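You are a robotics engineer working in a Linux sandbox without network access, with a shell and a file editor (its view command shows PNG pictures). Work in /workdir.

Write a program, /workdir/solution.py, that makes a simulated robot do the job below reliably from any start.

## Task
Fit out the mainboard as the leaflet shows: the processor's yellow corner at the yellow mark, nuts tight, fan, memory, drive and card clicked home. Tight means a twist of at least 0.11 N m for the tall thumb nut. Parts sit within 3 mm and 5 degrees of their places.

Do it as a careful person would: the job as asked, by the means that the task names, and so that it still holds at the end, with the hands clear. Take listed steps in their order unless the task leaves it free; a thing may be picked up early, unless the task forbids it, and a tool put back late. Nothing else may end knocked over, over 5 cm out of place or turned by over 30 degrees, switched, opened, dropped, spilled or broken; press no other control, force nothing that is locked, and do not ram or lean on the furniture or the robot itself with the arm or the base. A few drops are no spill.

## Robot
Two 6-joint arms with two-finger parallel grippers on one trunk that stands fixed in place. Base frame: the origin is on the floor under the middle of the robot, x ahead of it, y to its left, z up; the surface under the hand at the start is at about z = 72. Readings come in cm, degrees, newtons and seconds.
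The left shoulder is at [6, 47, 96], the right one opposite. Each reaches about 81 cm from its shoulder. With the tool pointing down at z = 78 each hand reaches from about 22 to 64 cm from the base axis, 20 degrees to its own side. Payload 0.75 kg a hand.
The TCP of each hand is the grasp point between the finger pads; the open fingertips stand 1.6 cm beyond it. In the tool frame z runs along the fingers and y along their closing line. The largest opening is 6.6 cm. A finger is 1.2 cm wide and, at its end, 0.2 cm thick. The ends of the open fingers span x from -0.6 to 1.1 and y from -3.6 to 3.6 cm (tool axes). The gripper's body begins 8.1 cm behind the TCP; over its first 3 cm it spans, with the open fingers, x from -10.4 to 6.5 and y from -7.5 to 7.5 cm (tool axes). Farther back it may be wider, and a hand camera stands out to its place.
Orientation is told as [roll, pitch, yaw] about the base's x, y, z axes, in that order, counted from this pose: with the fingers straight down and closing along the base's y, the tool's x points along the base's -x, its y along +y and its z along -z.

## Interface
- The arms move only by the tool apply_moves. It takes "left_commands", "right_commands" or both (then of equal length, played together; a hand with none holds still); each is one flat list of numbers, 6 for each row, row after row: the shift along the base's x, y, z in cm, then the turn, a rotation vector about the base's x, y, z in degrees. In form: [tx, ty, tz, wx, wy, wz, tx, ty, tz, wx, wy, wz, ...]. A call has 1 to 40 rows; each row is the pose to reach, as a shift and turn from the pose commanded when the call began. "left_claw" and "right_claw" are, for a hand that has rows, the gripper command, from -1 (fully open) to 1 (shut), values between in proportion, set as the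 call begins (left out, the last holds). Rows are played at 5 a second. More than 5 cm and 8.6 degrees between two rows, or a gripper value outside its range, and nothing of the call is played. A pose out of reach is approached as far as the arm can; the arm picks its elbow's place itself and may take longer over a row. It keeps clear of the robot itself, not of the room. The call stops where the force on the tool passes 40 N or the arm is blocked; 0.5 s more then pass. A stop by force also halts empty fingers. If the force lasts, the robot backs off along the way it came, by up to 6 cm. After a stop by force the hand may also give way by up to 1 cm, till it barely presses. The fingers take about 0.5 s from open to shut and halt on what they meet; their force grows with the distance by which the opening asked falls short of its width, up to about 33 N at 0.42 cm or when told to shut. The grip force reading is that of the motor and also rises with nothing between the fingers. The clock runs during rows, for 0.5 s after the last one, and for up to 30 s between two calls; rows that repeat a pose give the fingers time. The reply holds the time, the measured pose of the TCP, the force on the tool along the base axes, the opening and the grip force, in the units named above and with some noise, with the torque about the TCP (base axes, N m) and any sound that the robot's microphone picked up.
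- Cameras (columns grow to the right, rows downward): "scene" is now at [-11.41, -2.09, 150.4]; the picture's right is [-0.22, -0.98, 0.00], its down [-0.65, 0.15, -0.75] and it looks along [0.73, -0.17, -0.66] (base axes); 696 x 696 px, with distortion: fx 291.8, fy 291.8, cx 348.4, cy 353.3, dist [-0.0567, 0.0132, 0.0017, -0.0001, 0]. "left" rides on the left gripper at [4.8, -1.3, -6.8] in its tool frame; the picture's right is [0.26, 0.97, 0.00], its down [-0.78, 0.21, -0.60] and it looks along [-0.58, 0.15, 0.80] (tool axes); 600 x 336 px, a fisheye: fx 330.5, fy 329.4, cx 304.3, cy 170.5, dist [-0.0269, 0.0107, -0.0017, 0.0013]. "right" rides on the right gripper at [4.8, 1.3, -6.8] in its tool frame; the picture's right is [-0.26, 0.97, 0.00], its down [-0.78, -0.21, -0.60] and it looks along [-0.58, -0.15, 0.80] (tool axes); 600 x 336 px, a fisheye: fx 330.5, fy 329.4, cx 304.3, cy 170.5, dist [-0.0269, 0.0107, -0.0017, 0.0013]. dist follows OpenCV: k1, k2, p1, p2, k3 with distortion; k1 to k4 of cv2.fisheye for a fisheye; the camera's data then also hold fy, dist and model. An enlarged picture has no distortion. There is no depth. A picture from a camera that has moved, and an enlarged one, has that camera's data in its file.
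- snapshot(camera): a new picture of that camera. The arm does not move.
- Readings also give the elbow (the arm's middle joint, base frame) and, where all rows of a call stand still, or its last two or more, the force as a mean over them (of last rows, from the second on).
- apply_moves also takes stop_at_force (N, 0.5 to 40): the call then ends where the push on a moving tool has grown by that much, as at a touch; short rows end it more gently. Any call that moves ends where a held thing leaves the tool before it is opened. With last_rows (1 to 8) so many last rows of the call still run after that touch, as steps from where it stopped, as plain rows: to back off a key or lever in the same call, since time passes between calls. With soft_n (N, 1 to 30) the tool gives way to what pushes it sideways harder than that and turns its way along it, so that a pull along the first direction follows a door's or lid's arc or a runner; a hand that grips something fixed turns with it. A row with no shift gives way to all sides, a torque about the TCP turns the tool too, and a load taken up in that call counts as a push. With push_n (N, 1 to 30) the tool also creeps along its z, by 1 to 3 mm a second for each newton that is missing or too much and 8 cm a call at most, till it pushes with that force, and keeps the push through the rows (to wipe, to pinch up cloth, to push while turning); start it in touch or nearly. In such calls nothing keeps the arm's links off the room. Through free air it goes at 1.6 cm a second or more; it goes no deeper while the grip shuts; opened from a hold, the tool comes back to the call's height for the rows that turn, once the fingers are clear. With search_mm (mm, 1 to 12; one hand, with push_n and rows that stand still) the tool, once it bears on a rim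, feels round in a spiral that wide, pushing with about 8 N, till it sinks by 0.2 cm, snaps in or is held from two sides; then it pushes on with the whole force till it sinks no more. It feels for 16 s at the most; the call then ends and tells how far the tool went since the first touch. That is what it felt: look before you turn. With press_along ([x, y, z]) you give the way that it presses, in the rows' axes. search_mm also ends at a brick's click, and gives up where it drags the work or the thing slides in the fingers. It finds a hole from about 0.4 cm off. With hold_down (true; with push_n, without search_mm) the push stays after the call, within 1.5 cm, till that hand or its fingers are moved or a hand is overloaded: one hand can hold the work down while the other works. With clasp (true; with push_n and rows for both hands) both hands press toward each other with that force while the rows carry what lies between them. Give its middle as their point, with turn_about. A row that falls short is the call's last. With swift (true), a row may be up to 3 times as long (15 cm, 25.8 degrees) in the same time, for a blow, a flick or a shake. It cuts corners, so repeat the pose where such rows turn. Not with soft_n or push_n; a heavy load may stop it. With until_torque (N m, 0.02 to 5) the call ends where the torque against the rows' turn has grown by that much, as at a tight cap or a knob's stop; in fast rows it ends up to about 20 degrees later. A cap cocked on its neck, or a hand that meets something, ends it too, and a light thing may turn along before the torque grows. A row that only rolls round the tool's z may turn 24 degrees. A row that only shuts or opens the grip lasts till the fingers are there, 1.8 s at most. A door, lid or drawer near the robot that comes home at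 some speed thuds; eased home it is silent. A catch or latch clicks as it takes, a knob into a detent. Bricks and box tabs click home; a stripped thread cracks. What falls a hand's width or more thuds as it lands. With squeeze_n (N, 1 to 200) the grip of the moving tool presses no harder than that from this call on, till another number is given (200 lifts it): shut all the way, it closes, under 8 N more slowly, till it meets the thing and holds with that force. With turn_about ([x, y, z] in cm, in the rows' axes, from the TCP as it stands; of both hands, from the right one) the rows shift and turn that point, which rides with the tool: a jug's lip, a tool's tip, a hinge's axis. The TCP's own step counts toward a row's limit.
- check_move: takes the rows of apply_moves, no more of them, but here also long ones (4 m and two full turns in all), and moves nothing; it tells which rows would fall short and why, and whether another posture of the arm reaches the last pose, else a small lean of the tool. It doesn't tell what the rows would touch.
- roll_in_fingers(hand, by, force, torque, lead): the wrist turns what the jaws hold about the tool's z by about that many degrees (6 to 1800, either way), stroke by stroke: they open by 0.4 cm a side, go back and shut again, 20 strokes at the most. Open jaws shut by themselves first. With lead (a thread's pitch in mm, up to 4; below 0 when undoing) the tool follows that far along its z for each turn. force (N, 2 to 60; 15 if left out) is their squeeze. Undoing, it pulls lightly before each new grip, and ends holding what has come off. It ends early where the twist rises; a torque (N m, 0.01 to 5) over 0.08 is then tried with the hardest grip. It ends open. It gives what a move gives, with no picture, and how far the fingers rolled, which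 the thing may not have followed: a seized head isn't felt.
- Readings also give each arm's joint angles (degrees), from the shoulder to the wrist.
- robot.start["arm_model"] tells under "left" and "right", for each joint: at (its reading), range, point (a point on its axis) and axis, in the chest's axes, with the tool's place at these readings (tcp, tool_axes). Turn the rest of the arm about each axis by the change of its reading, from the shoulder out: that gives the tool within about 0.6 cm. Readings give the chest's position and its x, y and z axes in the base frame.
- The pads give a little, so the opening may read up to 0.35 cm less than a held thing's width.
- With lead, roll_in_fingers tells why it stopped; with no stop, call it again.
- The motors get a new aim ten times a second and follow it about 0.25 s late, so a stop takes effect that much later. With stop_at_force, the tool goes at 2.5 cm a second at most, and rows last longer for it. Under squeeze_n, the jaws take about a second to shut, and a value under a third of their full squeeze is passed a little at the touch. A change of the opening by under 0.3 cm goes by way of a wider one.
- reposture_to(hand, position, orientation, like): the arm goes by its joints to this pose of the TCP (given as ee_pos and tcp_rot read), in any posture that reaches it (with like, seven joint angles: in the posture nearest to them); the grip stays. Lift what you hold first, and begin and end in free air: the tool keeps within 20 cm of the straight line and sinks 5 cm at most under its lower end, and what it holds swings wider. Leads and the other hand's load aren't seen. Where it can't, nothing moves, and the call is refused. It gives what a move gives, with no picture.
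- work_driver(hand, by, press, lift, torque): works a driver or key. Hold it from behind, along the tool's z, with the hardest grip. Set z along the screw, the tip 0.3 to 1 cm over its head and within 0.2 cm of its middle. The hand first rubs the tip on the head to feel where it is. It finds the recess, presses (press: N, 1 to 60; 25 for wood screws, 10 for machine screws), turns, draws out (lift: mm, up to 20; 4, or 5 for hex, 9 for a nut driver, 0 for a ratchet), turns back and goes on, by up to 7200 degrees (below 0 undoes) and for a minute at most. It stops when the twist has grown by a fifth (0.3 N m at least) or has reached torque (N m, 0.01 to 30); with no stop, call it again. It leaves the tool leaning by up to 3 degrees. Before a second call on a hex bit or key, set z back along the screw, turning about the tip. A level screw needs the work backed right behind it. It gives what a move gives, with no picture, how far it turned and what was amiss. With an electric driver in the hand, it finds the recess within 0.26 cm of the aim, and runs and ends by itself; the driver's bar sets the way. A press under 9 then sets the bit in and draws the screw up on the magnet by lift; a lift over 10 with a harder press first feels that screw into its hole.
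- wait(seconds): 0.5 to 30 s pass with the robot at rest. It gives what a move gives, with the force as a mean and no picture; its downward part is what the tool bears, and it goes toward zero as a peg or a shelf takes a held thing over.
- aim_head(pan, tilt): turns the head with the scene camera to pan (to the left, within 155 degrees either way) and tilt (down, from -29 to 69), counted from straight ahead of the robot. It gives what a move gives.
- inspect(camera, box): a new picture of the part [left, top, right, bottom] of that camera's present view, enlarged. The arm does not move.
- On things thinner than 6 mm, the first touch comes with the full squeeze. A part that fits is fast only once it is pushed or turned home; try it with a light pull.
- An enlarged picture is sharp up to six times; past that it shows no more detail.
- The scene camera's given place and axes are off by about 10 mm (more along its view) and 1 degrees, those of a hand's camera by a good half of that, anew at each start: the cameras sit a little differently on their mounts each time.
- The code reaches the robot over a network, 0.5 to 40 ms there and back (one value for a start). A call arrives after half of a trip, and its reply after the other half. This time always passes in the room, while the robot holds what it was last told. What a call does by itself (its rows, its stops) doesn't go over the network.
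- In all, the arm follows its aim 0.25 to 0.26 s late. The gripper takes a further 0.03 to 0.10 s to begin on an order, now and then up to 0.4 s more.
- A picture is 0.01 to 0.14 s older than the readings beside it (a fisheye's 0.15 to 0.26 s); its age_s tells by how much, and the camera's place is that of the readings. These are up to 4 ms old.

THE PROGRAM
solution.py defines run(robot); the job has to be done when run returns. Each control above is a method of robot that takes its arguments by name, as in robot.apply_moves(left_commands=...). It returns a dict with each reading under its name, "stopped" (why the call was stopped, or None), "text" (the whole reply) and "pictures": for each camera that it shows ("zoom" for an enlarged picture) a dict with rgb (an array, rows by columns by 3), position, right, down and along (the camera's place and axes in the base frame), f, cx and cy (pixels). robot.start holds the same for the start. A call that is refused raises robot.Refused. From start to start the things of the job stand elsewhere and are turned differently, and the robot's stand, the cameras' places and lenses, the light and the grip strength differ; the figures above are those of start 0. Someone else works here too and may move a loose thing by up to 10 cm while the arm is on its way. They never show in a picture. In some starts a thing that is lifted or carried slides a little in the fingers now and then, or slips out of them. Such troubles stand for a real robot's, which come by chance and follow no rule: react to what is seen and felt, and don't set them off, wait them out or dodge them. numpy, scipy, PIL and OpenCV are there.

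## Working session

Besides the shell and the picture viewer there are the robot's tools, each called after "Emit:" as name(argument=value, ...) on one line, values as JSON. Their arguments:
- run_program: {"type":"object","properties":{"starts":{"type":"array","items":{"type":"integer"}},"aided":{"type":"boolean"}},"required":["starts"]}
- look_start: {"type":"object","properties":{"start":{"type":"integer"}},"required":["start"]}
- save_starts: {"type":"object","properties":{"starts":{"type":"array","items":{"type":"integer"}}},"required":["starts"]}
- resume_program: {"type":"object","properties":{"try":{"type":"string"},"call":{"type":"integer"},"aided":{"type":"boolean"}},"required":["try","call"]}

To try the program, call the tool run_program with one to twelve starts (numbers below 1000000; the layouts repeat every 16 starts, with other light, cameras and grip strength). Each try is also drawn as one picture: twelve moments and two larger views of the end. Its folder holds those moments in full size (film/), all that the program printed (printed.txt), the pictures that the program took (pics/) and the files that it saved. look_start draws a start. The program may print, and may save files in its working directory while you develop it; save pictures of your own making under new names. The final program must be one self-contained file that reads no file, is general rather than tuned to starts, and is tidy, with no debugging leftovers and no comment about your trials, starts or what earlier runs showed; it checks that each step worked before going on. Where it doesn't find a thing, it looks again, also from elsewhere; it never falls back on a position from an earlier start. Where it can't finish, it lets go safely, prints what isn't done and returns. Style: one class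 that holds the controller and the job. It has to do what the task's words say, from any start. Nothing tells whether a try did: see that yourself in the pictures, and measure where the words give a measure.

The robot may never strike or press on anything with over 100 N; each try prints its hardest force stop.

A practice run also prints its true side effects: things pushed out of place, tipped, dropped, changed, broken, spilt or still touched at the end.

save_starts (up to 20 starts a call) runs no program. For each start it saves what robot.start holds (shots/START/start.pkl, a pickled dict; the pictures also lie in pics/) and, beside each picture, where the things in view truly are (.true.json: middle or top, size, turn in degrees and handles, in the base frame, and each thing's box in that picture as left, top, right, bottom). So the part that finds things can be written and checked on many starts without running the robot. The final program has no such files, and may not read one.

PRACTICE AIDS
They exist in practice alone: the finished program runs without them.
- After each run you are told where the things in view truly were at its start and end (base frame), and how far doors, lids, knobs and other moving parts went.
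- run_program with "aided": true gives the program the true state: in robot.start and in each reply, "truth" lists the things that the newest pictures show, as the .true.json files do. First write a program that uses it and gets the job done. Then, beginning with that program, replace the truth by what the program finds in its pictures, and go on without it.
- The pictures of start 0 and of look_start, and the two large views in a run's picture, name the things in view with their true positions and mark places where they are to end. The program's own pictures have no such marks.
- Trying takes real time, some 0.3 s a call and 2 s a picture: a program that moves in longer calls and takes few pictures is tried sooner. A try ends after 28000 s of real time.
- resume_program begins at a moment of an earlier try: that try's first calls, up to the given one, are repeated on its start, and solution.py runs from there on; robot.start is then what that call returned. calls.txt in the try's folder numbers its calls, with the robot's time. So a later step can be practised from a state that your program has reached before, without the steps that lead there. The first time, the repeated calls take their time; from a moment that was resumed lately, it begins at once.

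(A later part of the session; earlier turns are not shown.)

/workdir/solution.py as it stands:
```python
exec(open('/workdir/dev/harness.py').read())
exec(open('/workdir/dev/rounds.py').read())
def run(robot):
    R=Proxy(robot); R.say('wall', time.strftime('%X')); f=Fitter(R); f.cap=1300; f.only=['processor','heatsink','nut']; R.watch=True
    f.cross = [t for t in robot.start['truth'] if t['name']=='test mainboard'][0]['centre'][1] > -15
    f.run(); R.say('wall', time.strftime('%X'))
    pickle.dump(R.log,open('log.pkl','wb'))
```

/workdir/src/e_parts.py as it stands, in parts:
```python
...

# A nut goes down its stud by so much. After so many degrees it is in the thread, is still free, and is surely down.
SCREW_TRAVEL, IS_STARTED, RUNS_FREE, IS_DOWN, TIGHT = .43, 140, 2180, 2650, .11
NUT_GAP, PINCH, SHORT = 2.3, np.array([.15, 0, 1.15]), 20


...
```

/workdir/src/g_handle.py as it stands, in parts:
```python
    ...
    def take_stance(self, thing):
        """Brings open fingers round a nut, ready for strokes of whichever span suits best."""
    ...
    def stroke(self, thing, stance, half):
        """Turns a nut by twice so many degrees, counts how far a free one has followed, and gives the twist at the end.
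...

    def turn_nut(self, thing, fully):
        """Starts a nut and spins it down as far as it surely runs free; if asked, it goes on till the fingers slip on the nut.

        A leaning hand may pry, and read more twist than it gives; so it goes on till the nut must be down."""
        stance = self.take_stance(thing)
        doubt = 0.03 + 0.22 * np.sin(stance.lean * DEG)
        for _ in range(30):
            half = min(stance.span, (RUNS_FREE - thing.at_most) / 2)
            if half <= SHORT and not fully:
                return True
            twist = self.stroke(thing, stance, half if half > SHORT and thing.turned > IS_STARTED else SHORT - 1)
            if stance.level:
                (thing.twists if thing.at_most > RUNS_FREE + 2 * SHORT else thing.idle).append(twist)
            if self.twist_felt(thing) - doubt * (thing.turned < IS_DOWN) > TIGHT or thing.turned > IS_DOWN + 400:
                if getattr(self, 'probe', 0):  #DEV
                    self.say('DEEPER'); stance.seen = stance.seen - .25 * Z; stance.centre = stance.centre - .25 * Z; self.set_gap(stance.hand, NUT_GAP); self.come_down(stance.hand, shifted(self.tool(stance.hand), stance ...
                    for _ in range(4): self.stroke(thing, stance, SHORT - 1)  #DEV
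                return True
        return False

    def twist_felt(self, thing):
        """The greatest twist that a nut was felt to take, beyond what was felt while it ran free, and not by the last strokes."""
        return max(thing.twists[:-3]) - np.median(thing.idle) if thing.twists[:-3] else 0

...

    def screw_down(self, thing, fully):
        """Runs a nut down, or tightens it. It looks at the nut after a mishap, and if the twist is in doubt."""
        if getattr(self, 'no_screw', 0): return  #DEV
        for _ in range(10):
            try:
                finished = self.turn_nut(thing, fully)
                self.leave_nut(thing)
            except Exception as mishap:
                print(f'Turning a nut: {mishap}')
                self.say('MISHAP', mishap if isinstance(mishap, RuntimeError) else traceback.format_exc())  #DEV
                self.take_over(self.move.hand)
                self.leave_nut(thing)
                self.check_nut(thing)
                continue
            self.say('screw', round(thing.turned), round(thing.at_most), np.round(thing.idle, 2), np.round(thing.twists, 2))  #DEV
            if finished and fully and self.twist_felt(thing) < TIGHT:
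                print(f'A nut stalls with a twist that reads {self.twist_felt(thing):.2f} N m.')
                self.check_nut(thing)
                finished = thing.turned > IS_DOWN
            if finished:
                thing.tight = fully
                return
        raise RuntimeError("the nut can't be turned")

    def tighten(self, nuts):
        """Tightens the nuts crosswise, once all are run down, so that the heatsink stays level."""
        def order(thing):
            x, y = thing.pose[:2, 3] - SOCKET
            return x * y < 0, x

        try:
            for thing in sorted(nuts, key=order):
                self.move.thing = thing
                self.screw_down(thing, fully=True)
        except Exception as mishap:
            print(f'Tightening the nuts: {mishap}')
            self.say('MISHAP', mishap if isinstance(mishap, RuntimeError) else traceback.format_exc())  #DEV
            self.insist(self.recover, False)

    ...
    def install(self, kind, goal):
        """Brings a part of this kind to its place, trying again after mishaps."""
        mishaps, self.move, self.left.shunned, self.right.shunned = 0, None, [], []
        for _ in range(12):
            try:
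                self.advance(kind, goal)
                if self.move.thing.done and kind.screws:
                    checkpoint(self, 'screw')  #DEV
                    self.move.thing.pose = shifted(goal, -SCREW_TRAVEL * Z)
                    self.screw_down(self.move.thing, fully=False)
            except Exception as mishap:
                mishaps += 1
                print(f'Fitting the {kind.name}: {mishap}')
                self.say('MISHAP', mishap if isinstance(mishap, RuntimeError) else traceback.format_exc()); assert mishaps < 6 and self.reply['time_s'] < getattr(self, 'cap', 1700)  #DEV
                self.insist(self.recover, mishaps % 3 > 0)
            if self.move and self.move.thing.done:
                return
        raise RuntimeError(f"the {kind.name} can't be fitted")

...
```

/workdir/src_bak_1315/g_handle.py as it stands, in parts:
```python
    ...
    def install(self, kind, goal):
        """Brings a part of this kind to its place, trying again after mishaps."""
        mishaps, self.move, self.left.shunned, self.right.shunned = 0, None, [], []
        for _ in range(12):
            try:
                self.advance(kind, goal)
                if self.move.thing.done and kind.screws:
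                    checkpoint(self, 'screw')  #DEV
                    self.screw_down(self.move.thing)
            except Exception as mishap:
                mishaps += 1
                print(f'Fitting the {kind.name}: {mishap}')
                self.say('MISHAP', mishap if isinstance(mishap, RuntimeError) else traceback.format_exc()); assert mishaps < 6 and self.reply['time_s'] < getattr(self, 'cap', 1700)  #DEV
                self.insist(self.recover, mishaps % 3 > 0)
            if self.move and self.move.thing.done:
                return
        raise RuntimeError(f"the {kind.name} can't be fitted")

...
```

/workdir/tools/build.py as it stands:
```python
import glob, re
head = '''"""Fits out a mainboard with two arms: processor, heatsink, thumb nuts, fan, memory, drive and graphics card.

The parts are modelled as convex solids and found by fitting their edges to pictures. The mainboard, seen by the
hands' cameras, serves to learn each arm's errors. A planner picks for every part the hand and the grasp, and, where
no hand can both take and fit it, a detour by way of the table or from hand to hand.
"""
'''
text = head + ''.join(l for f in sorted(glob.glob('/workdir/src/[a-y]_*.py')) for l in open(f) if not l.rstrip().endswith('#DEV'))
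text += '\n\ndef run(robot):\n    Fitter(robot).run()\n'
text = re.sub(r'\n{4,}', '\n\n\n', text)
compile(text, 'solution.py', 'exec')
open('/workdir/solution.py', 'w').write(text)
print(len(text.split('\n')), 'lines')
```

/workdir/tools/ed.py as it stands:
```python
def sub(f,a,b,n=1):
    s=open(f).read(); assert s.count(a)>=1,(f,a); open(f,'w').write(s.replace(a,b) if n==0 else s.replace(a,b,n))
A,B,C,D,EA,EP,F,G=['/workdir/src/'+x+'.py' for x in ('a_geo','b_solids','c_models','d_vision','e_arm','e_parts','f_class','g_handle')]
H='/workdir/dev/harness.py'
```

```bash
cd /workdir; for d in runs/053*; do echo == $d; grep -h "ROUND" $d/log.txt | cut -c1-200; done; sed -n 1,260p src/f_class.py
```

```text
== runs/053_start3
[350 691s] ROUND 0 [-3. -4.] right 3 turned [28. 10.  3.  3.  1.] twist [ 0.1   0.03 -0.05  0.02  0.02] idle -0.04
[369 721s] ROUND 0 [3. 4.] left 9 turned [ 1. -0. -0.] twist [0.08 0.09 0.09] idle -0.06
[395 750s] ROUND 0 [-3.  4.] left 3 turned [37. 33.  5.  8.  3.] twist [0.   0.06 0.07 0.13 0.03] idle -0.04
[416 782s] ROUND 0 [ 3. -4.] right 9 turned [-0.  1. -0.] twist [0.02 0.03 0.02] idle -0.01
[438 806s] ROUND 1 [-3. -4.] right 3 turned [15.  4.  2.  1.] twist [0.09 0.03 0.01 0.02] idle -0.04
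[457 836s] ROUND 1 [3. 4.] left 9 turned [ 1. -0. -0.] twist [0.07 0.13 0.14] idle -0.06
[475 856s] ROUND 1 [-3.  4.] left 3 turned [ 3. -0. -0.] twist [-0.02 -0.    0.04] idle -0.04
[494 885s] ROUND 1 [ 3. -4.] right 9 turned [-0.  1. -0.] twist [0.03 0.03 0.03] idle -0.01
[512 906s] ROUND 2 [-3. -4.] right 3 turned [ 1. -0.  1.] twist [0.01 0.04 0.  ] idle -0.04
[534 940s] ROUND 2 [-3.  4.] left 3 turned [ 1. -0.  4.] twist [-0.04  0.03  0.02] idle -0.04
[553 969s] ROUND 3 [-3. -4.] right 3 turned [ 1. -0. -0.] twist [ 0.    0.01 -0.01] idle -0.04
[572 999s] ROUND 3 [-3.  4.] left 3 turned [ 1. -0. -0.] twist [ 0.04 -0.03  0.02] idle -0.04
[591 1028s] ROUND 4 [-3. -4.] right 3 turned [ 1. -0. -0.] twist [ 0.05 -0.    0.  ] idle -0.04
[610 1057s] ROUND 4 [-3.  4.] left 3 turned [ 1. -0. -0.] twist [-0.02  0.01  0.02] idle -0.04
== runs/053_start44
[395 796s] ROUND 0 [-3. -4.] right 0 turned [26. 27. 25.  1.  1.  1.] twist [0.05 0.24 0.27 0.27 0.27 0.27] idle 0.05
[429 836s] ROUND 0 [-3.  4.] right 0 turned [37. 34. 26. 10.  1.  1.  1.] twist [-0.01  0.06  0.16  0.18  0.02  0.23  0.17] idle -0.04
[451 865s] ROUND 0 [3. 4.] right 3 turned [32.  4.  6. -0.] twist [0.18 0.18 0.07 0.06] idle -0.01
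[477 894s] ROUND 0 [ 3. -4.] right 0 turned [33. 22.  3.  1.  1.] twist [0.1  0.27 0.2  0.27 0.23] idle -0.04
[495 914s] ROUND 1 [-3. -4.] right 0 turned [ 1. -0.  1.] twist [0.1  0.06 0.05] idle 0.05
[513 934s] ROUND 1 [-3.  4.] right 0 turned [ 1. -0. -0.] twist [0.27 0.21 0.29] idle -0.04
[535 960s] ROUND 1 [3. 4.] right 3 turned [14.  1.  1.  1.] twist [0.11 0.14 0.1  0.13] idle -0.01
[553 980s] ROUND 1 [ 3. -4.] right 0 turned [ 2. -0.  1.] twist [0.13 0.13 0.13] idle -0.04
[571 1001s] ROUND 2 [-3. -4.] right 0 turned [-0.  1. -0.] twist [0.1  0.26 0.19] idle 0.05
[589 1021s] ROUND 2 [-3.  4.] right 0 turned [-0. -0. -0.] twist [0.19 0.11 0.16] idle -0.04
[607 1043s] ROUND 2 [3. 4.] right 3 turned [-0.  1.  1.] twist [0.13 0.16 0.13] idle -0.01
[625 1064s] ROUND 3 [-3. -4.] right 0 turned [ 1.  3. -0.] twist [0.22 0.27 0.08] idle 0.05
[647 1089s] ROUND 3 [-3.  4.] right 0 turned [-0.  1. -0.] twist [ 0.08  0.05 -0.  ] idle -0.04
[665 1111s] ROUND 4 [-3. -4.] right 0 turned [ 1. -0. -0.] twist [0.19 0.1  0.13] idle 0.05
[685 1139s] ROUND 4 [-3.  4.] right 0 turned [-0.  1. -0.] twist [0.14 0.15 0.19] idle -0.04
== runs/053_start52
[349 717s] ROUND 0 [-3. -4.] right 6 turned [29. 25.  6.  1.  2.] twist [0.15 0.19 0.11 0.08 0.09] idle -0.02
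[368 747s] ROUND 0 [3. 4.] left 18 turned [3. 3. 8.] twist [0.14 0.12 0.04] idle -0.01
[398 782s] ROUND 0 [-3.  4.] left 9 turned [35. 33. 28.  3.  1.  1.] twist [-0.01  0.1   0.14  0.15  0.21  0.13] idle -0.05
[417 812s] ROUND 0 [ 3. -4.] right 12 turned [ 1.  1. -0.] twist [0.2  0.16 0.12] idle -0.03
[435 834s] ROUND 1 [-3. -4.] right 6 turned [6. 2. 1.] twist [0.04 0.03 0.1 ] idle -0.02
[458 868s] ROUND 1 [3. 4.] left 18 turned [18.  3.  3.  2.] twist [0.1  0.12 0.03 0.04] idle -0.01
[476 889s] ROUND 1 [-3.  4.] left 9 turned [3. 1. 2.] twist [0.06 0.09 0.05] idle -0.05
[496 921s] ROUND 1 [ 3. -4.] right 12 turned [1. 1. 1.] twist [0.14 0.09 0.13] idle -0.03
[514 942s] ROUND 2 [-3. -4.] right 6 turned [-0.  1. -0.] twist [0.11 0.08 0.08] idle -0.02
[536 976s] ROUND 2 [3. 4.] left 18 turned [2. 1. 1.] twist [ 0.    0.01 -0.  ] idle -0.01
[554 998s] ROUND 2 [-3.  4.] left 9 turned [1. 1. 1.] twist [0.06 0.03 0.06] idle -0.05
[573 1027s] ROUND 3 [-3. -4.] right 6 turned [-0.  1. -0.] twist [0.13 0.1  0.12] idle -0.02
[592 1057s] ROUND 3 [3. 4.] left 18 turned [ 1. -0.  1.] twist [ 0.04 -0.01  0.05] idle -0.01
[612 1082s] ROUND 3 [-3.  4.] left 9 turned [ 1. -0.  1.] twist [0.04 0.05 0.05] idle -0.05
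[631 1111s] ROUND 4 [-3. -4.] right 6 turned [ 1. -0.  1.] twist [0.13 0.14 0.11] idle -0.02
[651 1143s] ROUND 4 [-3.  4.] left 9 turned [ 1.  1. -0.] twist [0.08 0.09 0.06] idle -0.05
== runs/053_start60
[446 870s] ROUND 0 [-3. -4.] right 0 turned [37.  7. 15. -0.  1.] twist [0.11 0.16 0.17 0.11 0.17] idle -0.08
[472 899s] ROUND 0 [-3.  4.] right 0 turned [39. 33.  5.  1.  1.] twist [0.1  0.23 0.13 0.09 0.09] idle -0.03
[494 924s] ROUND 0 [3. 4.] right 3 turned [26.  2.  1. -0.] twist [0.17 0.15 0.11 0.12] idle 0.0
[520 953s] ROUND 0 [ 3. -4.] right 0 turned [23. 17.  1.  2.  1.] twist [0.19 0.06 0.05 0.19 0.14] idle -0.03
[538 974s] ROUND 1 [-3. -4.] right 0 turned [1. 1. 1.] twist [0.15 0.13 0.12] idle -0.08
[556 995s] ROUND 1 [-3.  4.] right 0 turned [ 1. -0. -0.] twist [0.07 0.05 0.05] idle -0.03
[574 1017s] ROUND 1 [3. 4.] right 3 turned [5. 4. 2.] twist [0.07 0.09 0.02] idle 0.0
[592 1038s] ROUND 1 [ 3. -4.] right 0 turned [ 2.  8. -0.] twist [0.06 0.27 0.18] idle -0.03
[610 1059s] ROUND 2 [-3. -4.] right 0 turned [-0. -0.  1.] twist [0.02 0.14 0.03] idle -0.08
[628 1079s] ROUND 2 [-3.  4.] right 0 turned [-0.  1. -0.] twist [0.05 0.05 0.04] idle -0.03
[646 1102s] ROUND 2 [3. 4.] right 3 turned [1. 1. 1.] twist [0.04 0.01 0.02] idle 0.0
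[664 1123s] ROUND 2 [ 3. -4.] right 0 turned [ 1. -0.  1.] twist [0.22 0.16 0.19] idle -0.03
[682 1143s] ROUND 3 [-3. -4.] right 0 turned [-0.  1.  4.] twist [0.1  0.15 0.34] idle -0.08
[700 1164s] ROUND 3 [-3.  4.] right 0 turned [-0.  1. -0.] twist [0.2  0.26 0.21] idle -0.03
[723 1194s] ROUND 4 [-3. -4.] right 0 turned [-0.  1. -0.] twist [0.2  0.27 0.11] idle -0.08
[741 1216s] ROUND 4 [-3.  4.] right 0 turned [ 1. -0. -0.] twist [0.09 0.06 0.06] idle -0.03


# ---------------------------------------------------------------- the controller and the job

# What keeps the joints from their aims: their sag and their dead bands (degrees), the arm's weight and a load (N).
LAG = np.r_[0, -.7, np.zeros(4), .14, 1.2, .3, .08, .16, .11, 4, 0]
LAG_DOUBT = np.r_[.03, .5, .3, .3, .3, .05, .04, .15, .07, .04, .05, .04, 2, 0]
LAG_DRIFT = np.r_[.04, .35, .2, .2, .2, .05, .02, .12, .04, .02, .02, .02, 0, 0]
LAG_NOISE = np.array([.07, .2, .12, .12, .12, .15])
LOAD = 13
STIFFNESS = np.array([3.2, 4.5, 4.5, 1, 1, .3])
ROLL_FRICTION = .03
DETOUR = 4
# What is unknown of each arm: its base's pose, its joints' zeros, its camera's mount, a rest that varies with posture,
# and how the mainboard has slid since it was last seen.
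BASE, ZEROS, MOUNT_ERROR, REST, SLIDE = (slice(k, k + 6) for k in range(0, 30, 6))
ERRORS = np.r_[1.2, 1.2, 1.2, .2, .2, 1.2, 1.5, 1, 1, 3, 2, 3, .4, .4, .8, .6, .6, .6, .07, .07, .07, .2, .2, .2, [.001] * 6]


class Fitter:
    """Fits out the mainboard. It works in the mainboard's frame, and learns each arm's errors from its pictures."""

    def __init__(self, robot):
        self.robot, self.reply = robot, robot.start
        self.scene, self.base, self.kit_pose, self.move = None, np.eye(4), np.eye(4), None
        self.board, self.kit, self.room = shape(mainboard()), shape(kit_board()), shape(surroundings(), 50)
        self.bulk = shape([box(9.55, 11.45, (0, BOARD_TOP), GREEN)], 50)
        self.kinds = parts()
        self.things = [Record(kind=kind, form=kind.form, pose=None if k or kind.stands else kind.home, near=kind.home[:3, 3],
                              grip=None, done=False, caught=False, missed=[], tries=0,
                              tight=False, turned=0, at_most=0, idle=[], twists=[])
                       for kind in self.kinds for k in range(len(kind.places))]
        chest = pose(self.reply['chest position'], np.transpose(self.reply['chest axes']))
        self.left, self.right = self.hands = [self.new_hand(side, chest) for side in ('left', 'right')]

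    def new_hand(self, side, chest):
        arm, camera = arm_of(self.reply['arm_model'][side], chest), view_of(self.reply['pictures'][side])
        tool = self.read_tool(side)
        return Record(side=side, arm=arm, camera=camera, mount=inv(tool) @ camera.pose, aim=tool,
                      q=inverse(arm, tool)[0], row=None, lag=LAG.copy(), lag_doubt=np.diag(LAG_DOUBT ** 2),
                      gap=OPEN, grasp=None, held=None, source=None, error=0 * ERRORS, doubt=np.diag(ERRORS ** 2),
                      seen_at=np.zeros(6), shunned=[])

    @property
    def bench(self):
        return [(self.board, np.eye(4)), (self.kit, self.kit_pose)]

    # ------------------------------------------------------------ where the hands are

    def read_tool(self, side):
        turn = Rotation.from_euler('xyz', self.reply[side + '_tcp_rot'], degrees=True).as_matrix()
        return pose(self.reply[side + '_ee_pos'], turn @ DOWN)

    def tool(self, hand, q=None, error=None):
        """The true pose of the tool at the given (or present) joint readings."""
        q, error = hand.q if q is None else q, hand.error if error is None else error
        return offset(error[BASE] + error[SLIDE]) @ self.base @ nudge(forward(hand.arm, q + error[ZEROS])[0], error[REST])

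    def joints(self, hand, T):
        """The joint readings at which the tool truly is at T, and the room that the arm has there."""
        flange = nudge(inv(offset(hand.error[BASE]) @ self.base) @ T, -hand.error[REST])
        return inverse(hand.arm, flange, hand.error[ZEROS])

    def eye(self, hand, error=None):
        """The pose of the hand's camera in the tool's frame."""
        return hand.mount @ offset((hand.error if error is None else error)[MOUNT_ERROR])

    # ------------------------------------------------------------ moving

    def spaced(self, hand, path, scale):
        """Rows of joint aims, with more put in where a step would be too long."""
        rows = []
        for start, end in zip([hand.row, *path], path):
            step = step_to(forward(hand.arm, end)[0], forward(hand.arm, start)[0]) / scale
            rows.extend(np.linspace(start, end, int(max(np.linalg.norm(step[:3]) / 4.7, np.linalg.norm(step[3:]) / 8.3)) + 2)[1:])
        return rows

    def command(self, paths, **options):
        """Plays rows of joint aims for one hand or both; tells why they were stopped, if they were."""
        paths = [(hand, self.spaced(hand, path, 3 if 'swift' in options else 1)) for hand, path in paths]
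        length = max(len(path) for _, path in paths)
        for first in range(0, length, 40):
            for hand, path in paths:
                aims = [forward(hand.arm, path[min(k, len(path) - 1)])[0] for k in range(first, min(first + 40, length))]
                options[hand.side + '_commands'] = np.ravel([step_to(T, hand.aim) for T in aims]).tolist()
                options[hand.side + '_claw'] = 1 - 2 * hand.gap / OPEN
                hand.aim, hand.row = aims[-1], path[-1]
            self.take_in(self.robot.apply_moves(**options))
            stopped = self.reply['stopped'] or 'out of reach' in self.reply['text'] and 'out of reach'
            if stopped or 'push_n' in options:
                for hand, _ in paths:
                    self.take_over(hand, self.sinking(hand) if 'push_n' in options else 0)
            if stopped:
                return stopped

    def take_in(self, reply):
        self.reply = reply
        for hand in self.hands:
            q = np.array(reply[hand.side + '_joint angles'])[JOINTS]
            rest = reply[hand.side + '_ee_pos'] - forward(hand.arm, q)[0][:3, 3]
            hand.q = q + np.linalg.pinv(jacobian(hand.arm, q)[:3], 0.15) @ rest
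        for sound in re.findall('snap|pop', reply['text'].partition('heard:')[2]):
            self.hear(caught=sound == 'snap')

    def hear(self, caught):
        """Notes that the part in its place next to a hand has clicked home, or has come undone."""
        tips = np.array([place(self.tool(hand), TIP) for hand in self.hands])
        suspects = [thing for thing in self.things if thing.kind.clicks and thing.caught != caught
                    and any(self.occupies(thing, goal) for goal in thing.kind.places)]
        if suspects:
            thing = min(suspects, key=lambda thing: np.linalg.norm(place(self.pose_of(thing), thing.kind.skin)[:, None] - tips, axis=2).min())
            thing.caught, thing.done = caught, thing.done and caught
            self.say('HEARD', thing.kind.name, caught)  #DEV

    def take_over(self, hand, heading=0):
        """Sets the commanded pose anew, to the one at which the arm rests where it is."""
        hand.row = self.aim_for(hand, hand.q, heading)
        before = hand.q  #DEV
        hand.aim = forward(hand.arm, hand.row)[0]
        turn = Rotation.from_matrix(hand.aim[:3, :3] @ DOWN).as_euler('xyz', degrees=True)
        self.take_in(self.robot.reposture_to(hand=hand.side, position=hand.aim[:3, 3].tolist(), orientation=turn.tolist(),
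                                             like=self.reply[hand.side + '_joint angles']))
        self.say('took over', hand.q - before)  #DEV

    def lag_terms(self, hand, q, heading):
        """How each cause of lag adds to the lead that the joints need at q, going the way of heading."""
        lift = jacobian(hand.arm, q)[2] / (100 * DEG * STIFFNESS)
        return np.c_[np.eye(6), np.diag(heading * np.ones(6)), lift, lift]

    def aim_for(self, hand, q, heading=0):
        return q + self.lag_terms(hand, q, heading) @ hand.lag

    def headings(self, hand, path):
        """Which way each joint turns at each row of a path; less than 1 where it hardly moves."""
        steps = np.diff([hand.q, *path], axis=0)
        return np.sign(steps) * (np.abs(steps).sum(0) / 0.1).clip(0, 1)

    def sinking(self, hand):
        return self.headings(hand, [self.joints(hand, shifted(self.tool(hand), -0.5 * Z))[0]])[0]

    def lead_rows(self, hand, path, exact):
        """Rows that draw the joints along a path in spite of their lag; exact ones take up the slack first."""
        headings = self.headings(hand, path)
        rows = [self.aim_for(hand, q, heading) for q, heading in zip(path, headings)]
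        before = [self.aim_for(hand, hand.q, headings[0])] * exact
        return before + rows + rows[-1:] * 3, headings[-1]

    def follow(self, hand, path, exact=False):
        """Moves through free air along joint rows, comes to rest with the joints unloaded, and learns their lag."""
        rows, heading = self.lead_rows(hand, path, exact)
        drift = np.abs(path[-1] - hand.q).max() / 60 + 0.01
        stopped = self.command([(hand, rows + [self.aim_for(hand, path[-1])])])
        if stopped or (self.tool(hand) - self.tool(hand, path[-1]))[2, 3] > 1.8:
            hand.shunned.append(self.tool(hand, path[-1]))
            raise RuntimeError(stopped or 'something is in the way')
        hand.lag_doubt += np.diag(LAG_DRIFT ** 2) * drift
        terms = self.lag_terms(hand, path[-1], heading)
        noise = np.diag((LAG_NOISE * (1 if exact else 2)) ** 2 + 100 * (np.abs(heading) < 1))
        miss, weight = path[-1] - hand.q, inv(terms @ hand.lag_doubt @ terms.T + noise)
        gain = hand.lag_doubt @ terms.T @ weight / max(miss @ weight @ miss / 12, 1)
        hand.lag = hand.lag + gain @ miss
        hand.lag_doubt = hand.lag_doubt - gain @ terms @ hand.lag_doubt
        self.say('    follow', int(exact), len(path), 'miss', place(self.tool(hand), TIP) - place(self.tool(hand, path[-1]), TIP), 'dq', hand.q - path[-1], heading.round(1), 'lag', hand.lag[[1, 2, 3, 4, 7, 8, 12]])  #DEV

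    def straight(self, hand, goal, speed, start=None):
        """Joint rows for a straight line of the tool, at a speed in cm a second."""
        start = self.tool(hand) if start is None else start
        step = step_to(goal, start)
        count = int(max(np.linalg.norm(step[:3]) * 5 / speed, np.linalg.norm(step[3:]) / 6)) + 1
        return self.joints(hand, np.array([nudge(start, step * (k + 1) / count) for k in range(count)]))[0]

    def slide(self, hand, goal, speed=4):
        return self.follow(hand, self.straight(hand, goal, speed), exact=speed < 10)

    def come_down(self, hand, goal, point, within):
        """Lowers the tool to a pose, again if need be, till a point of it is within bounds along the axes of approach."""
        axes = approach(goal)
        for _ in range(4):
            if (self.tool(hand) - goal)[:3, 3] @ axes[:, 2] < 0.2:
                self.slide(hand, shifted(goal, 0.7 * axes[:, 2]))
            self.slide(hand, goal)
            miss = np.linalg.norm((place(goal, point) - place(self.tool(hand), point)) @ axes / within)
            if miss < 1:
                break
        return miss

    def sweep(self, hand, start, end):
        """Joint rows between two postures, as few as the limits on a row allow."""
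        for count in range(int(np.abs(end - start).max() / 12) + 1, 200):
            path = np.linspace(start, end, count + 1)
            poses = [forward(hand.arm, q)[0] for q in path]
            steps = np.array([step_to(b, a) for a, b in zip(poses, poses[1:])])
            if np.linalg.norm(steps[:, :3], axis=1).max() < 3.2 and np.linalg.norm(steps[:, 3:], axis=1).max() < 7:
                return path[1:]

    def standing(self, but=None):
        """The shapes and poses of all that stands on the table."""
        return self.bench + [(thing.form, thing.pose) for thing in self.things if thing.pose is not None and thing is not but]

    def clearance(self, points, but=None, wide=1.0):
        return min(distance(self.room, self.kit_pose, points, min(wide, 1.5)), distance(self.bulk, np.eye(4), points),
                   *(distance(form, T, points, wide) for form, T in self.standing(but)))

    def body(self, hand):
        """Points on the gripper and on what it holds, in the tool's frame."""
        points = gripper_points(self.opening(hand))
        return points if hand.held is None else np.r_[points, place(hand.held.grip, hand.held.kind.skin)]

    def raised(self, hand, T, rise):
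        """T raised, and drawn toward the shoulder as far as the arm needs."""
        inward, ways = unit((place(self.base, hand.arm.shoulder) - T[:3, 3]) * [1, 1, 0]), np.arange(0, 15, .25)
        tries = np.array([shifted(T, max(rise, 0) * Z + way * inward) for way in ways])
        room = np.minimum(self.joints(hand, tries)[1], min(self.joints(hand, T)[1], 10))
        return tries[np.argmax(room + 9 * room.clip(None, 0) - ways)]

    def route(self, hand, goal):
        """Joint rows to a pose, as low as keeps the gripper and its load clear on the way."""
        start, body, best = self.tool(hand), self.body(hand), None

        def room(path):
            return min((self.clearance(place(self.tool(hand, q), body), wide=2.5) for q in path), default=3)

        least = np.clip(0.8 * room([hand.q, self.joints(hand, goal)[0]]), 0.05, 1.2)
        for level in sorted({T[2, 3] + rise for T in (start, goal) for rise in (0, 3, 6, 10, 15)}):
            up, over = (self.raised(hand, T, level - T[2, 3]) for T in (start, goal))
            ends = self.joints(hand, np.array([up, over]))[0]
            rise = list(self.straight(hand, up, 12)) if level > start[2, 3] else []
            fall = list(self.straight(hand, goal, 12, over)) if level > goal[2, 3] else []
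            across = list(self.sweep(hand, *ends))
            clear = min(room([ends[0], *across]) - 1.2, room(rise + fall[:-1]) - least)
            if best is None or clear > best[0]:
                best = clear, np.array(rise + across + fall)
            if clear >= 0:
                break
        return best[1]

    def parking(self, hand):
        return self.base @ pose(hand.arm.shoulder + [19, 0, 4], DOWN)

    def park(self, *hands):
        self.command([(hand, self.route(hand, self.parking(hand))) for hand in hands])

    def travel(self, hand, goal):
        """Goes to a pose in free air, after the other hand has made room."""
        other = self.other(hand)
        if other.held is None and np.linalg.norm(step_to(self.tool(other), self.parking(other))[:3]) > 8:
            self.park(other)
        return self.follow(hand, self.route(hand, goal))

    def other(self, hand):
        return self.left if hand is self.right else self.right

    # ------------------------------------------------------------ seeing

    def picture(self, hand, points=None):
        """A picture from a hand's camera, enlarged about the given points, with the camera's pose as known."""
        hand.camera.pose = self.tool(hand) @ self.eye(hand)
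        if points is None:
            view = view_of(self.robot.snapshot(camera=hand.side)['pictures'][hand.side])
        else:
```

```bash
cd /workdir; cp -r src src_bak_1500; cat > /tmp/e1.py <<'EOF'
exec(open('/workdir/tools/ed.py').read())
s = open(G).read()
a = s.index("    def turn_nut(self, thing, fully):"); b = s.index("    def twist_felt(self, thing):")
s = s[:a] + '''    def turn_nut(self, thing, goal):
        """Starts a nut and spins it down as far as it surely runs free, then turns it firmly till the count reaches a goal.

        The fingers slip on a tight nut. Where no such twist is felt when the nut should be down, they go on for a while."""
        stance = self.take_stance(thing)
        for _ in range(30):
            half = min(stance.span, (RUNS_FREE - thing.at_most) / 2)
            if half <= SHORT and thing.turned >= goal + 400 * (goal == IS_DOWN and self.twist_felt(thing) < TIGHT):
                return True
            twist = self.stroke(thing, stance, half if half > SHORT and thing.turned > IS_STARTED else SHORT - 1)
            if stance.level:
                (thing.twists if thing.at_most > RUNS_FREE + 2 * SHORT else thing.idle).append(twist)
        return False

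''' + s[b:]
open(G, 'w').write(s)
sub(G, '''    def screw_down(self, thing, fully):
        """Runs a nut down, or tightens it. It looks at the nut after a mishap, and if the twist is in doubt."""''',
'''    def screw_down(self, thing, goal=0):
        """Runs a nut down, and on to a goal. It looks at the nut after a mishap, and if the twist is in doubt."""''')
sub(G, "finished = self.turn_nut(thing, fully)", "finished = self.turn_nut(thing, goal)")
sub(G, "if finished and fully and self.twist_felt(thing) < TIGHT:", "if finished and goal == IS_DOWN and self.twist_felt(thing) < TIGHT:")
sub(G, "thing.tight = fully", "thing.tight = goal == IS_DOWN")
sub(G, '''"""Tightens the nuts crosswise, once all are run down, so that the heatsink stays level."""''',
 '''"""Tightens the nuts crosswise, once all are run down, and in two rounds, since one nut may ease another."""''')
sub(G, '''            for thing in sorted(nuts, key=order):
                self.move.thing = thing
                self.screw_down(thing, fully=True)
''', '''            for goal in (IS_SNUG, IS_DOWN):
                for thing in sorted(nuts, key=order):
                    self.move.thing = thing
                    self.screw_down(thing, goal)
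''')
sub(G, "self.screw_down(self.move.thing, fully=False)", "self.screw_down(self.move.thing)")
sub(EP, '''# A nut goes down its stud by so much. After so many degrees it is in the thread, is still free, and is surely down.
SCREW_TRAVEL, IS_STARTED, RUNS_FREE, IS_DOWN, TIGHT = .43, 140, 2180, 2650, .11
NUT_GAP, PINCH, SHORT = 2.3, np.array([.15, 0, 1.15]), 20
''', '''# A nut goes down its stud by so much, and has to take such a twist.
SCREW_TRAVEL, TIGHT = .43, .11
# After the fingers have turned so many degrees, it is in the thread, is still free, is snug, and is surely down.
IS_STARTED, RUNS_FREE, IS_SNUG, IS_DOWN = 140, 2180, 2390, 2580
# The fingers' opening round a nut, the point of the tool at which they pinch it, and half of a short stroke (degrees).
NUT_GAP, PINCH, SHORT = 2.3, np.array([.15, 0, 1.15]), 20
''')
EOF
python /tmp/e1.py && python tools/build.py; wc -l solution.py; python -m pyflakes solution.py 2>&1 | head; grep -n "self.say\|self.show\|checkpoint\|truth\|traceback\|getattr\|DEV\|pitch=\|\.pitch\|\.shift\b" solution.py; awk '{ if (length($0) > 132) print FILENAME": "FNR": "length($0) }' solution.py; sed -n 260,504p src/f_class.py
```

```text
1886 lines
1885 solution.py
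python3.13: No module named pyflakes
solution.py: 606: 137
solution.py: 894: 142
solution.py: 1281: 134
solution.py: 1331: 137
solution.py: 1462: 139
solution.py: 1467: 145
solution.py: 1606: 138
solution.py: 1664: 140
        else:
            view = view_of(self.robot.inspect(camera=hand.side, box=frame(hand.camera, points))['pictures']['zoom'])
        view.pose, view.gain = hand.camera.pose, hand.camera.gain
        return view

    def learn(self, hand, where, find):
        """Corrects the arm's errors from a shape that is found in a picture, and whose pose there depends on them."""
        prior = where(hand.error)
        slopes = np.transpose([step_to(where(hand.error + 0.01 * e), prior) / 0.01 for e in np.eye(len(ERRORS))])
        cov = slopes @ hand.doubt @ slopes.T + spread(0.01, 0.05)
        found = find(prior, cov)
        self.say('learn', round(found.support, 2), round(found.seen), step_to(found.pose, prior))  #DEV
        if found.support < 0.5:
            return False
        gain = hand.doubt @ slopes.T @ inv(cov)
        for _ in range(3):
            hand.error = hand.error + gain @ step_to(found.pose, where(hand.error)) * 0.97
        hand.doubt = hand.doubt - gain @ (cov - found.cov) @ gain.T
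        return True

    def find_fingers(self, hand, views):
        """Learns how the camera sits on the hand from the pose of the open fingers that suits all the views best."""
        jaws, backdrop = shape(fingers(OPEN)), [(shape([box(500, 500, (60, 61), WHITE)], 1000), np.eye(4))]
        for view in views:
            view.pose = hand.mount

        def find(prior, cov):
            guesses = [fit(view, jaws, prior, cov, backdrop, 6).pose for view in views]
            rounds = [[refine(view, jaws, guess, prior, cov, backdrop, (3, 2)) for view in views] for guess in guesses]
            return max(max(rounds, key=lambda fits: sum(f.support for f in fits)), key=lambda f: f.support)

        return self.learn(hand, lambda error: hand.mount @ inv(self.eye(hand, error)), find)

    def look(self, hand, points=None):
        """Takes a picture and, if the mainboard is in it, sharpens what is known of the hand's pose."""
        view = self.picture(hand, points)
        kept = np.exp(-np.abs(hand.q - hand.seen_at).max() / 25 - 0.05)
        fading = np.ones(len(ERRORS))
        fading[REST] = kept
        hand.error, hand.seen_at = hand.error * fading, hand.q
        hand.doubt = hand.doubt * np.outer(fading, fading) + np.diag((1 - fading ** 2) * ERRORS ** 2)
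        jaws, view.placed = shape(fingers(self.opening(hand))), False
        view.jaws = jaws, self.tool(hand)
        others = self.in_the_way(view)
        edges = outline(view, self.board, np.eye(4), others, count=200)
        if (np.abs(edges.points[:, :2]).max(1) < 11).sum() * edges.gap > 1000:
            for _ in range(2):
                view.placed = self.learn(hand, lambda error: view.pose @ inv(self.tool(hand, None, error) @ self.eye(hand, error)),
                                         lambda prior, cov: fit(view, self.board, prior, cov, others))
                if view.placed:
                    self.follow_board(hand)
                    break
                hand.doubt[REST, REST] += spread(0.3, 1)
            if self.move and not view.placed:
                raise RuntimeError("the mainboard isn't where it was")
        view.pose = hand.camera.pose = self.tool(hand) @ self.eye(hand)
        view.jaws = jaws, self.tool(hand)
        balance(view, self.bench, self.in_the_way(view))
        hand.camera.gain = view.gain
        return view

    def doubt_board(self, shift):
        """Allows for the mainboard having slid by about so much."""
        for hand in self.hands:
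            hand.doubt[SLIDE, SLIDE] += spread((1, 1, 0), (0, 0, 3)) * shift ** 2

    def follow_board(self, hand):
        """Takes over the slide of the mainboard that a hand has seen: in its frame, all else has moved."""
        slide, other = offset(hand.error[SLIDE]), self.other(hand)
        self.base, self.kit_pose, self.scene.pose = (slide @ T for T in (self.base, self.kit_pose, self.scene.pose))
        for thing in self.things:
            if thing.pose is not None and (np.abs(thing.pose[:2, 3]) > self.board.high[1, :2]).any():
                thing.pose = slide @ thing.pose
        if np.abs(hand.error[SLIDE]).max() > .1: self.say('SLID', hand.error[SLIDE], step_to(self.kit_pose, np.eye(4)))  #DEV
        hand.error[SLIDE], left = 0, np.ones(len(ERRORS))
        left[SLIDE] = np.sqrt(np.diag(hand.doubt) / np.diag(other.doubt))[SLIDE].clip(0, 1)
        other.doubt = other.doubt * np.outer(left, left)

    def vantage(self, hand, target, away, twist=0):
        """A pose from which the hand's camera sees a point from about so far away, or None."""
        eye, out = self.eye(hand)[:3, 3], target - place(self.base, hand.arm.shoulder)
        poses, costs = [], []
        for lean in (0, 15, 30, 45):
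            for roll in (0, -30, 30, -60, 60):
                turn = pose(turn=np.arctan2(out[1], out[0]) / DEG * Z) @ pose(turn=-lean * Y) @ pose(turn=DOWN)
                turn = turn @ pose(turn=(twist + roll) * Z)
                for extra in (0, 4, 8, 14):
                    poses.append(shifted(turn, target - place(turn, eye + unit(TIP + X - eye) * (away + extra))))
                    costs.append(lean / 30 + abs(roll) / 30 + extra / 4)
        costs, body = costs + self.reach_cost(hand, np.array(poses)), self.body(hand)
        return next((poses[k] for k in np.argsort(costs)
                     if np.isfinite(costs[k]) and self.clearance(place(poses[k], body)) > 2.9), None)

    def calibrate(self, hand):
        """Looks at the fingers, and at the mainboard from several sides, till the arm's errors are known."""
        views, seen = [view_of(self.robot.start['pictures'][hand.side]), self.picture(hand)], 0
        for twist, away in ((-50, 24), (50, 19), (0, 21), (-80, 20), (80, 23)):
            self.travel(hand, self.vantage(hand, BOARD_TOP * Z, away, twist))
            if views and self.find_fingers(hand, views + [self.picture(hand)]):
                views = []
            seen += not views and self.look(hand).placed
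            if seen == 2:
                return
        raise RuntimeError(f"the {hand.side} camera doesn't find the mainboard")

    def opening(self, hand):
        return hand.gap if hand.held is None else self.reply[hand.side + '_finger_gap']

    def holder(self, thing):
        return next((hand for hand in self.hands if hand.held is thing), None)

    def pose_of(self, thing):
        holder = self.holder(thing)
        return thing.pose if holder is None else self.tool(holder) @ thing.grip

    def occupies(self, thing, goal):
        return self.pose_of(thing) is not None and np.linalg.norm((self.pose_of(thing) - goal)[:3, 3]) < 1.2

    def in_the_way(self, view, but=None):
        """The shapes that may hide something in a view."""
        found = [(thing.form, self.pose_of(thing)) for thing in self.things if thing is not but]
        found += [(shape(gripper(self.opening(hand)), 9), self.tool(hand)) for hand in self.hands
                  if hand.held and view.pose is not hand.camera.pose]
        found = [(form, T) for form, T in found
                 if T is not None and in_picture(view, project(view, place(T, form.corners)), -20).any()]
        return found + ([view.jaws] if view.jaws else [])

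    # ------------------------------------------------------------ finding the mainboard and the parts

    def scene_view(self, middle):
        """An enlarged picture from the head of the region round a point."""
        box = frame(self.scene, middle + [(x, y, z) for x, y in square(16, 17) for z in (-1, 3)])
        view = view_of(self.robot.inspect(camera='scene', box=box)['pictures']['zoom'])
        view.pose, view.gain, view.middle = self.scene.pose, self.scene.gain, middle
        return view

    def find_board(self):
        """Sets up the mainboard's frame from the head's pictures, and gives the pictures."""
        for pan in (None, 0, -25, 25):
            if pan is not None:
                self.take_in(self.robot.aim_head(pan=pan, tilt=50))
            self.scene = view_of(self.robot.snapshot(camera='scene')['pictures']['scene'])
            found = search(self.scene, self.board, [0 * Z], 360, np.array([45, 0, TABLE + KIT_TOP]), 40)
            self.say('board', found.score)  #DEV
            if found.score > 0.15:
                break
        else:
            raise RuntimeError("the mainboard isn't in sight")
        given, bench, cov, views = self.scene.pose, shape(mainboard() + kit_board()), spread(1, 1.5), []
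        for middle in REGIONS:
            self.scene.pose = inv(found.pose) @ self.scene.pose
            views.append(self.scene_view(middle))
            found = fit(views[-1], bench, np.eye(4), cov)
            cov = found.cov
        self.scene.pose = inv(found.pose) @ self.scene.pose
        level = pose(turn=step_to(given, self.scene.pose)[5] * Z)
        ray = -place(level, self.scene.pose[:3, 3])
        self.base = inv(shifted(level, given[:3, 3] + ray * (TABLE - given[2, 3]) / ray[2]))
        for view in views:
            view.pose = self.scene.pose
        return views

    def find_board_again(self, view):
        """Follows the mainboard if a picture from the head shows that it has been pushed away."""
        found = search(view, self.board, [0 * Z], 360, view.middle, 14)
        if found.score > 0.1:
            ray = found.pose[:3, 3] - view.pose[:3, 3]
            guess = pose(found.pose[:3, 3] - ray * found.pose[2, 3] / ray[2], step_to(found.pose, np.eye(4))[5] * Z)
            found = fit(view, self.board, guess, spread((.5, .5, .01), (.01, .01, 2)))
            slide = step_to(inv(found.pose), np.eye(4)) * [1, 1, 0, 0, 0, 1]
            self.say('board again', found.support, slide)  #DEV
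            if found.support > 0.5 and np.linalg.norm(slide / [1, 1, 1, 1, 1, 4]) > 0.7:
                self.left.error[SLIDE] = slide
                self.follow_board(self.left)
                self.doubt_board(0.3)
                return True

    def look_round(self):
        """Finds the mainboard and the loose parts anew from the head."""
        views = [self.scene_view(middle) for middle in REGIONS]
        if self.find_board_again(views[0]):
            for view in views:
                view.pose = self.scene.pose
        self.survey(views)

    def lookouts(self, near, views):
        """Ever more pictures in which a thing may be: the given ones, one round where it was, and some from the hands."""
        yield from sorted(views, key=lambda view: np.linalg.norm(view.middle - near))
        yield self.scene_view(near)
        for middle in (near, *(region - 6 * X for region in REGIONS)):
            hand = min(self.hands, key=lambda hand: np.linalg.norm(place(self.base, hand.arm.shoulder) - middle))
            hand.gap, outlook = OPEN, self.vantage(hand, middle, 32)
            if outlook is not None:
                self.travel(hand, outlook)
                yield Record(**vars(self.look(hand)), middle=middle)

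    def come_to_rest(self, thing, T, view):
        """Settles how far from the camera a thing is: it stands in a holder or in its place, or rests on what is under it."""
        ray = place(T, thing.form.centre) - view.pose[:3, 3]
        for seat in (*(place(self.kit_pose, (*at, KIT_TOP)) for at in HOLDERS), *(goal[:3, 3] for goal in thing.kind.places)):
            low = shifted(T, ray * (seat[2] - T[2, 3]) / ray[2])
            if T[2, 2] > 0.98 and np.linalg.norm(low[:3, 3] - seat) < 0.6:
                return pose(low[:3, 3], step_to(T, np.eye(4))[5] * Z) if T[2, 2] > 0.99 else low
        return lower_along(thing.form, T, ray, height_map(self.standing(thing)))

    def credible(self, thing, found):
        """Whether a find is good enough; it must be better where a hand has looked for the thing in vain."""
        return found.score > 0.1 and found.score > (0.1 if found.support > 0.8 else 0.2) + 0.05 * sum(
            np.linalg.norm(place(found.pose, thing.form.centre) - spot) < 2.5 for spot in thing.missed)

    def find(self, thing, views):
        """Looks for a thing in one picture after another; once things have been carried about, also on top of the others."""
        for view in self.lookouts(thing.near, views):
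            best, others = Record(score=0), self.in_the_way(view, thing)
            for turns, period in thing.kind.rests:
                for under in [[], self.standing(thing)] if self.move else [[]]:
                    if not self.credible(thing, best) or self.move and best.score < 0.25:
                        found = search(view, thing.form, turns, period, view.middle, 20, others, under)
                        self.say('search', thing.kind.name, view.middle, len(turns), len(under), round(float(found.score), 2))  #DEV
                        best = max(best, found, key=lambda found: found.score * self.credible(thing, found))
            if best.score:
                thing.pose = self.come_to_rest(thing, best.pose, view)
                self.say('found', thing.pose[:3, 3], step_to(thing.pose, np.eye(4))[3:])  #DEV
                return
        raise RuntimeError(f"a {thing.kind.name} isn't in sight")

    def survey(self, views):
        """Finds the parts that have yet to be fitted, and checks those that were found before."""
        for view in views:
            balance(view, self.bench, self.in_the_way(view))
        self.scene.gain = views[0].gain
        loose = [thing for thing in self.things if not thing.done]
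        for thing in loose:
            if thing.pose is not None:
                thing.near = np.r_[thing.pose[:2, 3], KIT_TOP]
                view = min(views, key=lambda view: np.linalg.norm(view.middle - thing.near))
                found = judge(view, thing.form, thing.pose, spread(0.4, 1), spread(0.6, 8), self.in_the_way(view, thing))
                self.say('check', thing.kind.name, round(float(found.score), 2))  #DEV
                if self.credible(thing, found):
                    thing.pose = self.come_to_rest(thing, found.pose, view)
                elif found.score < 0.11 or self.move is None or thing is self.move.thing:
                    thing.pose = None
        for thing in loose:
            if thing.pose is None:
                self.find(thing, views)
```

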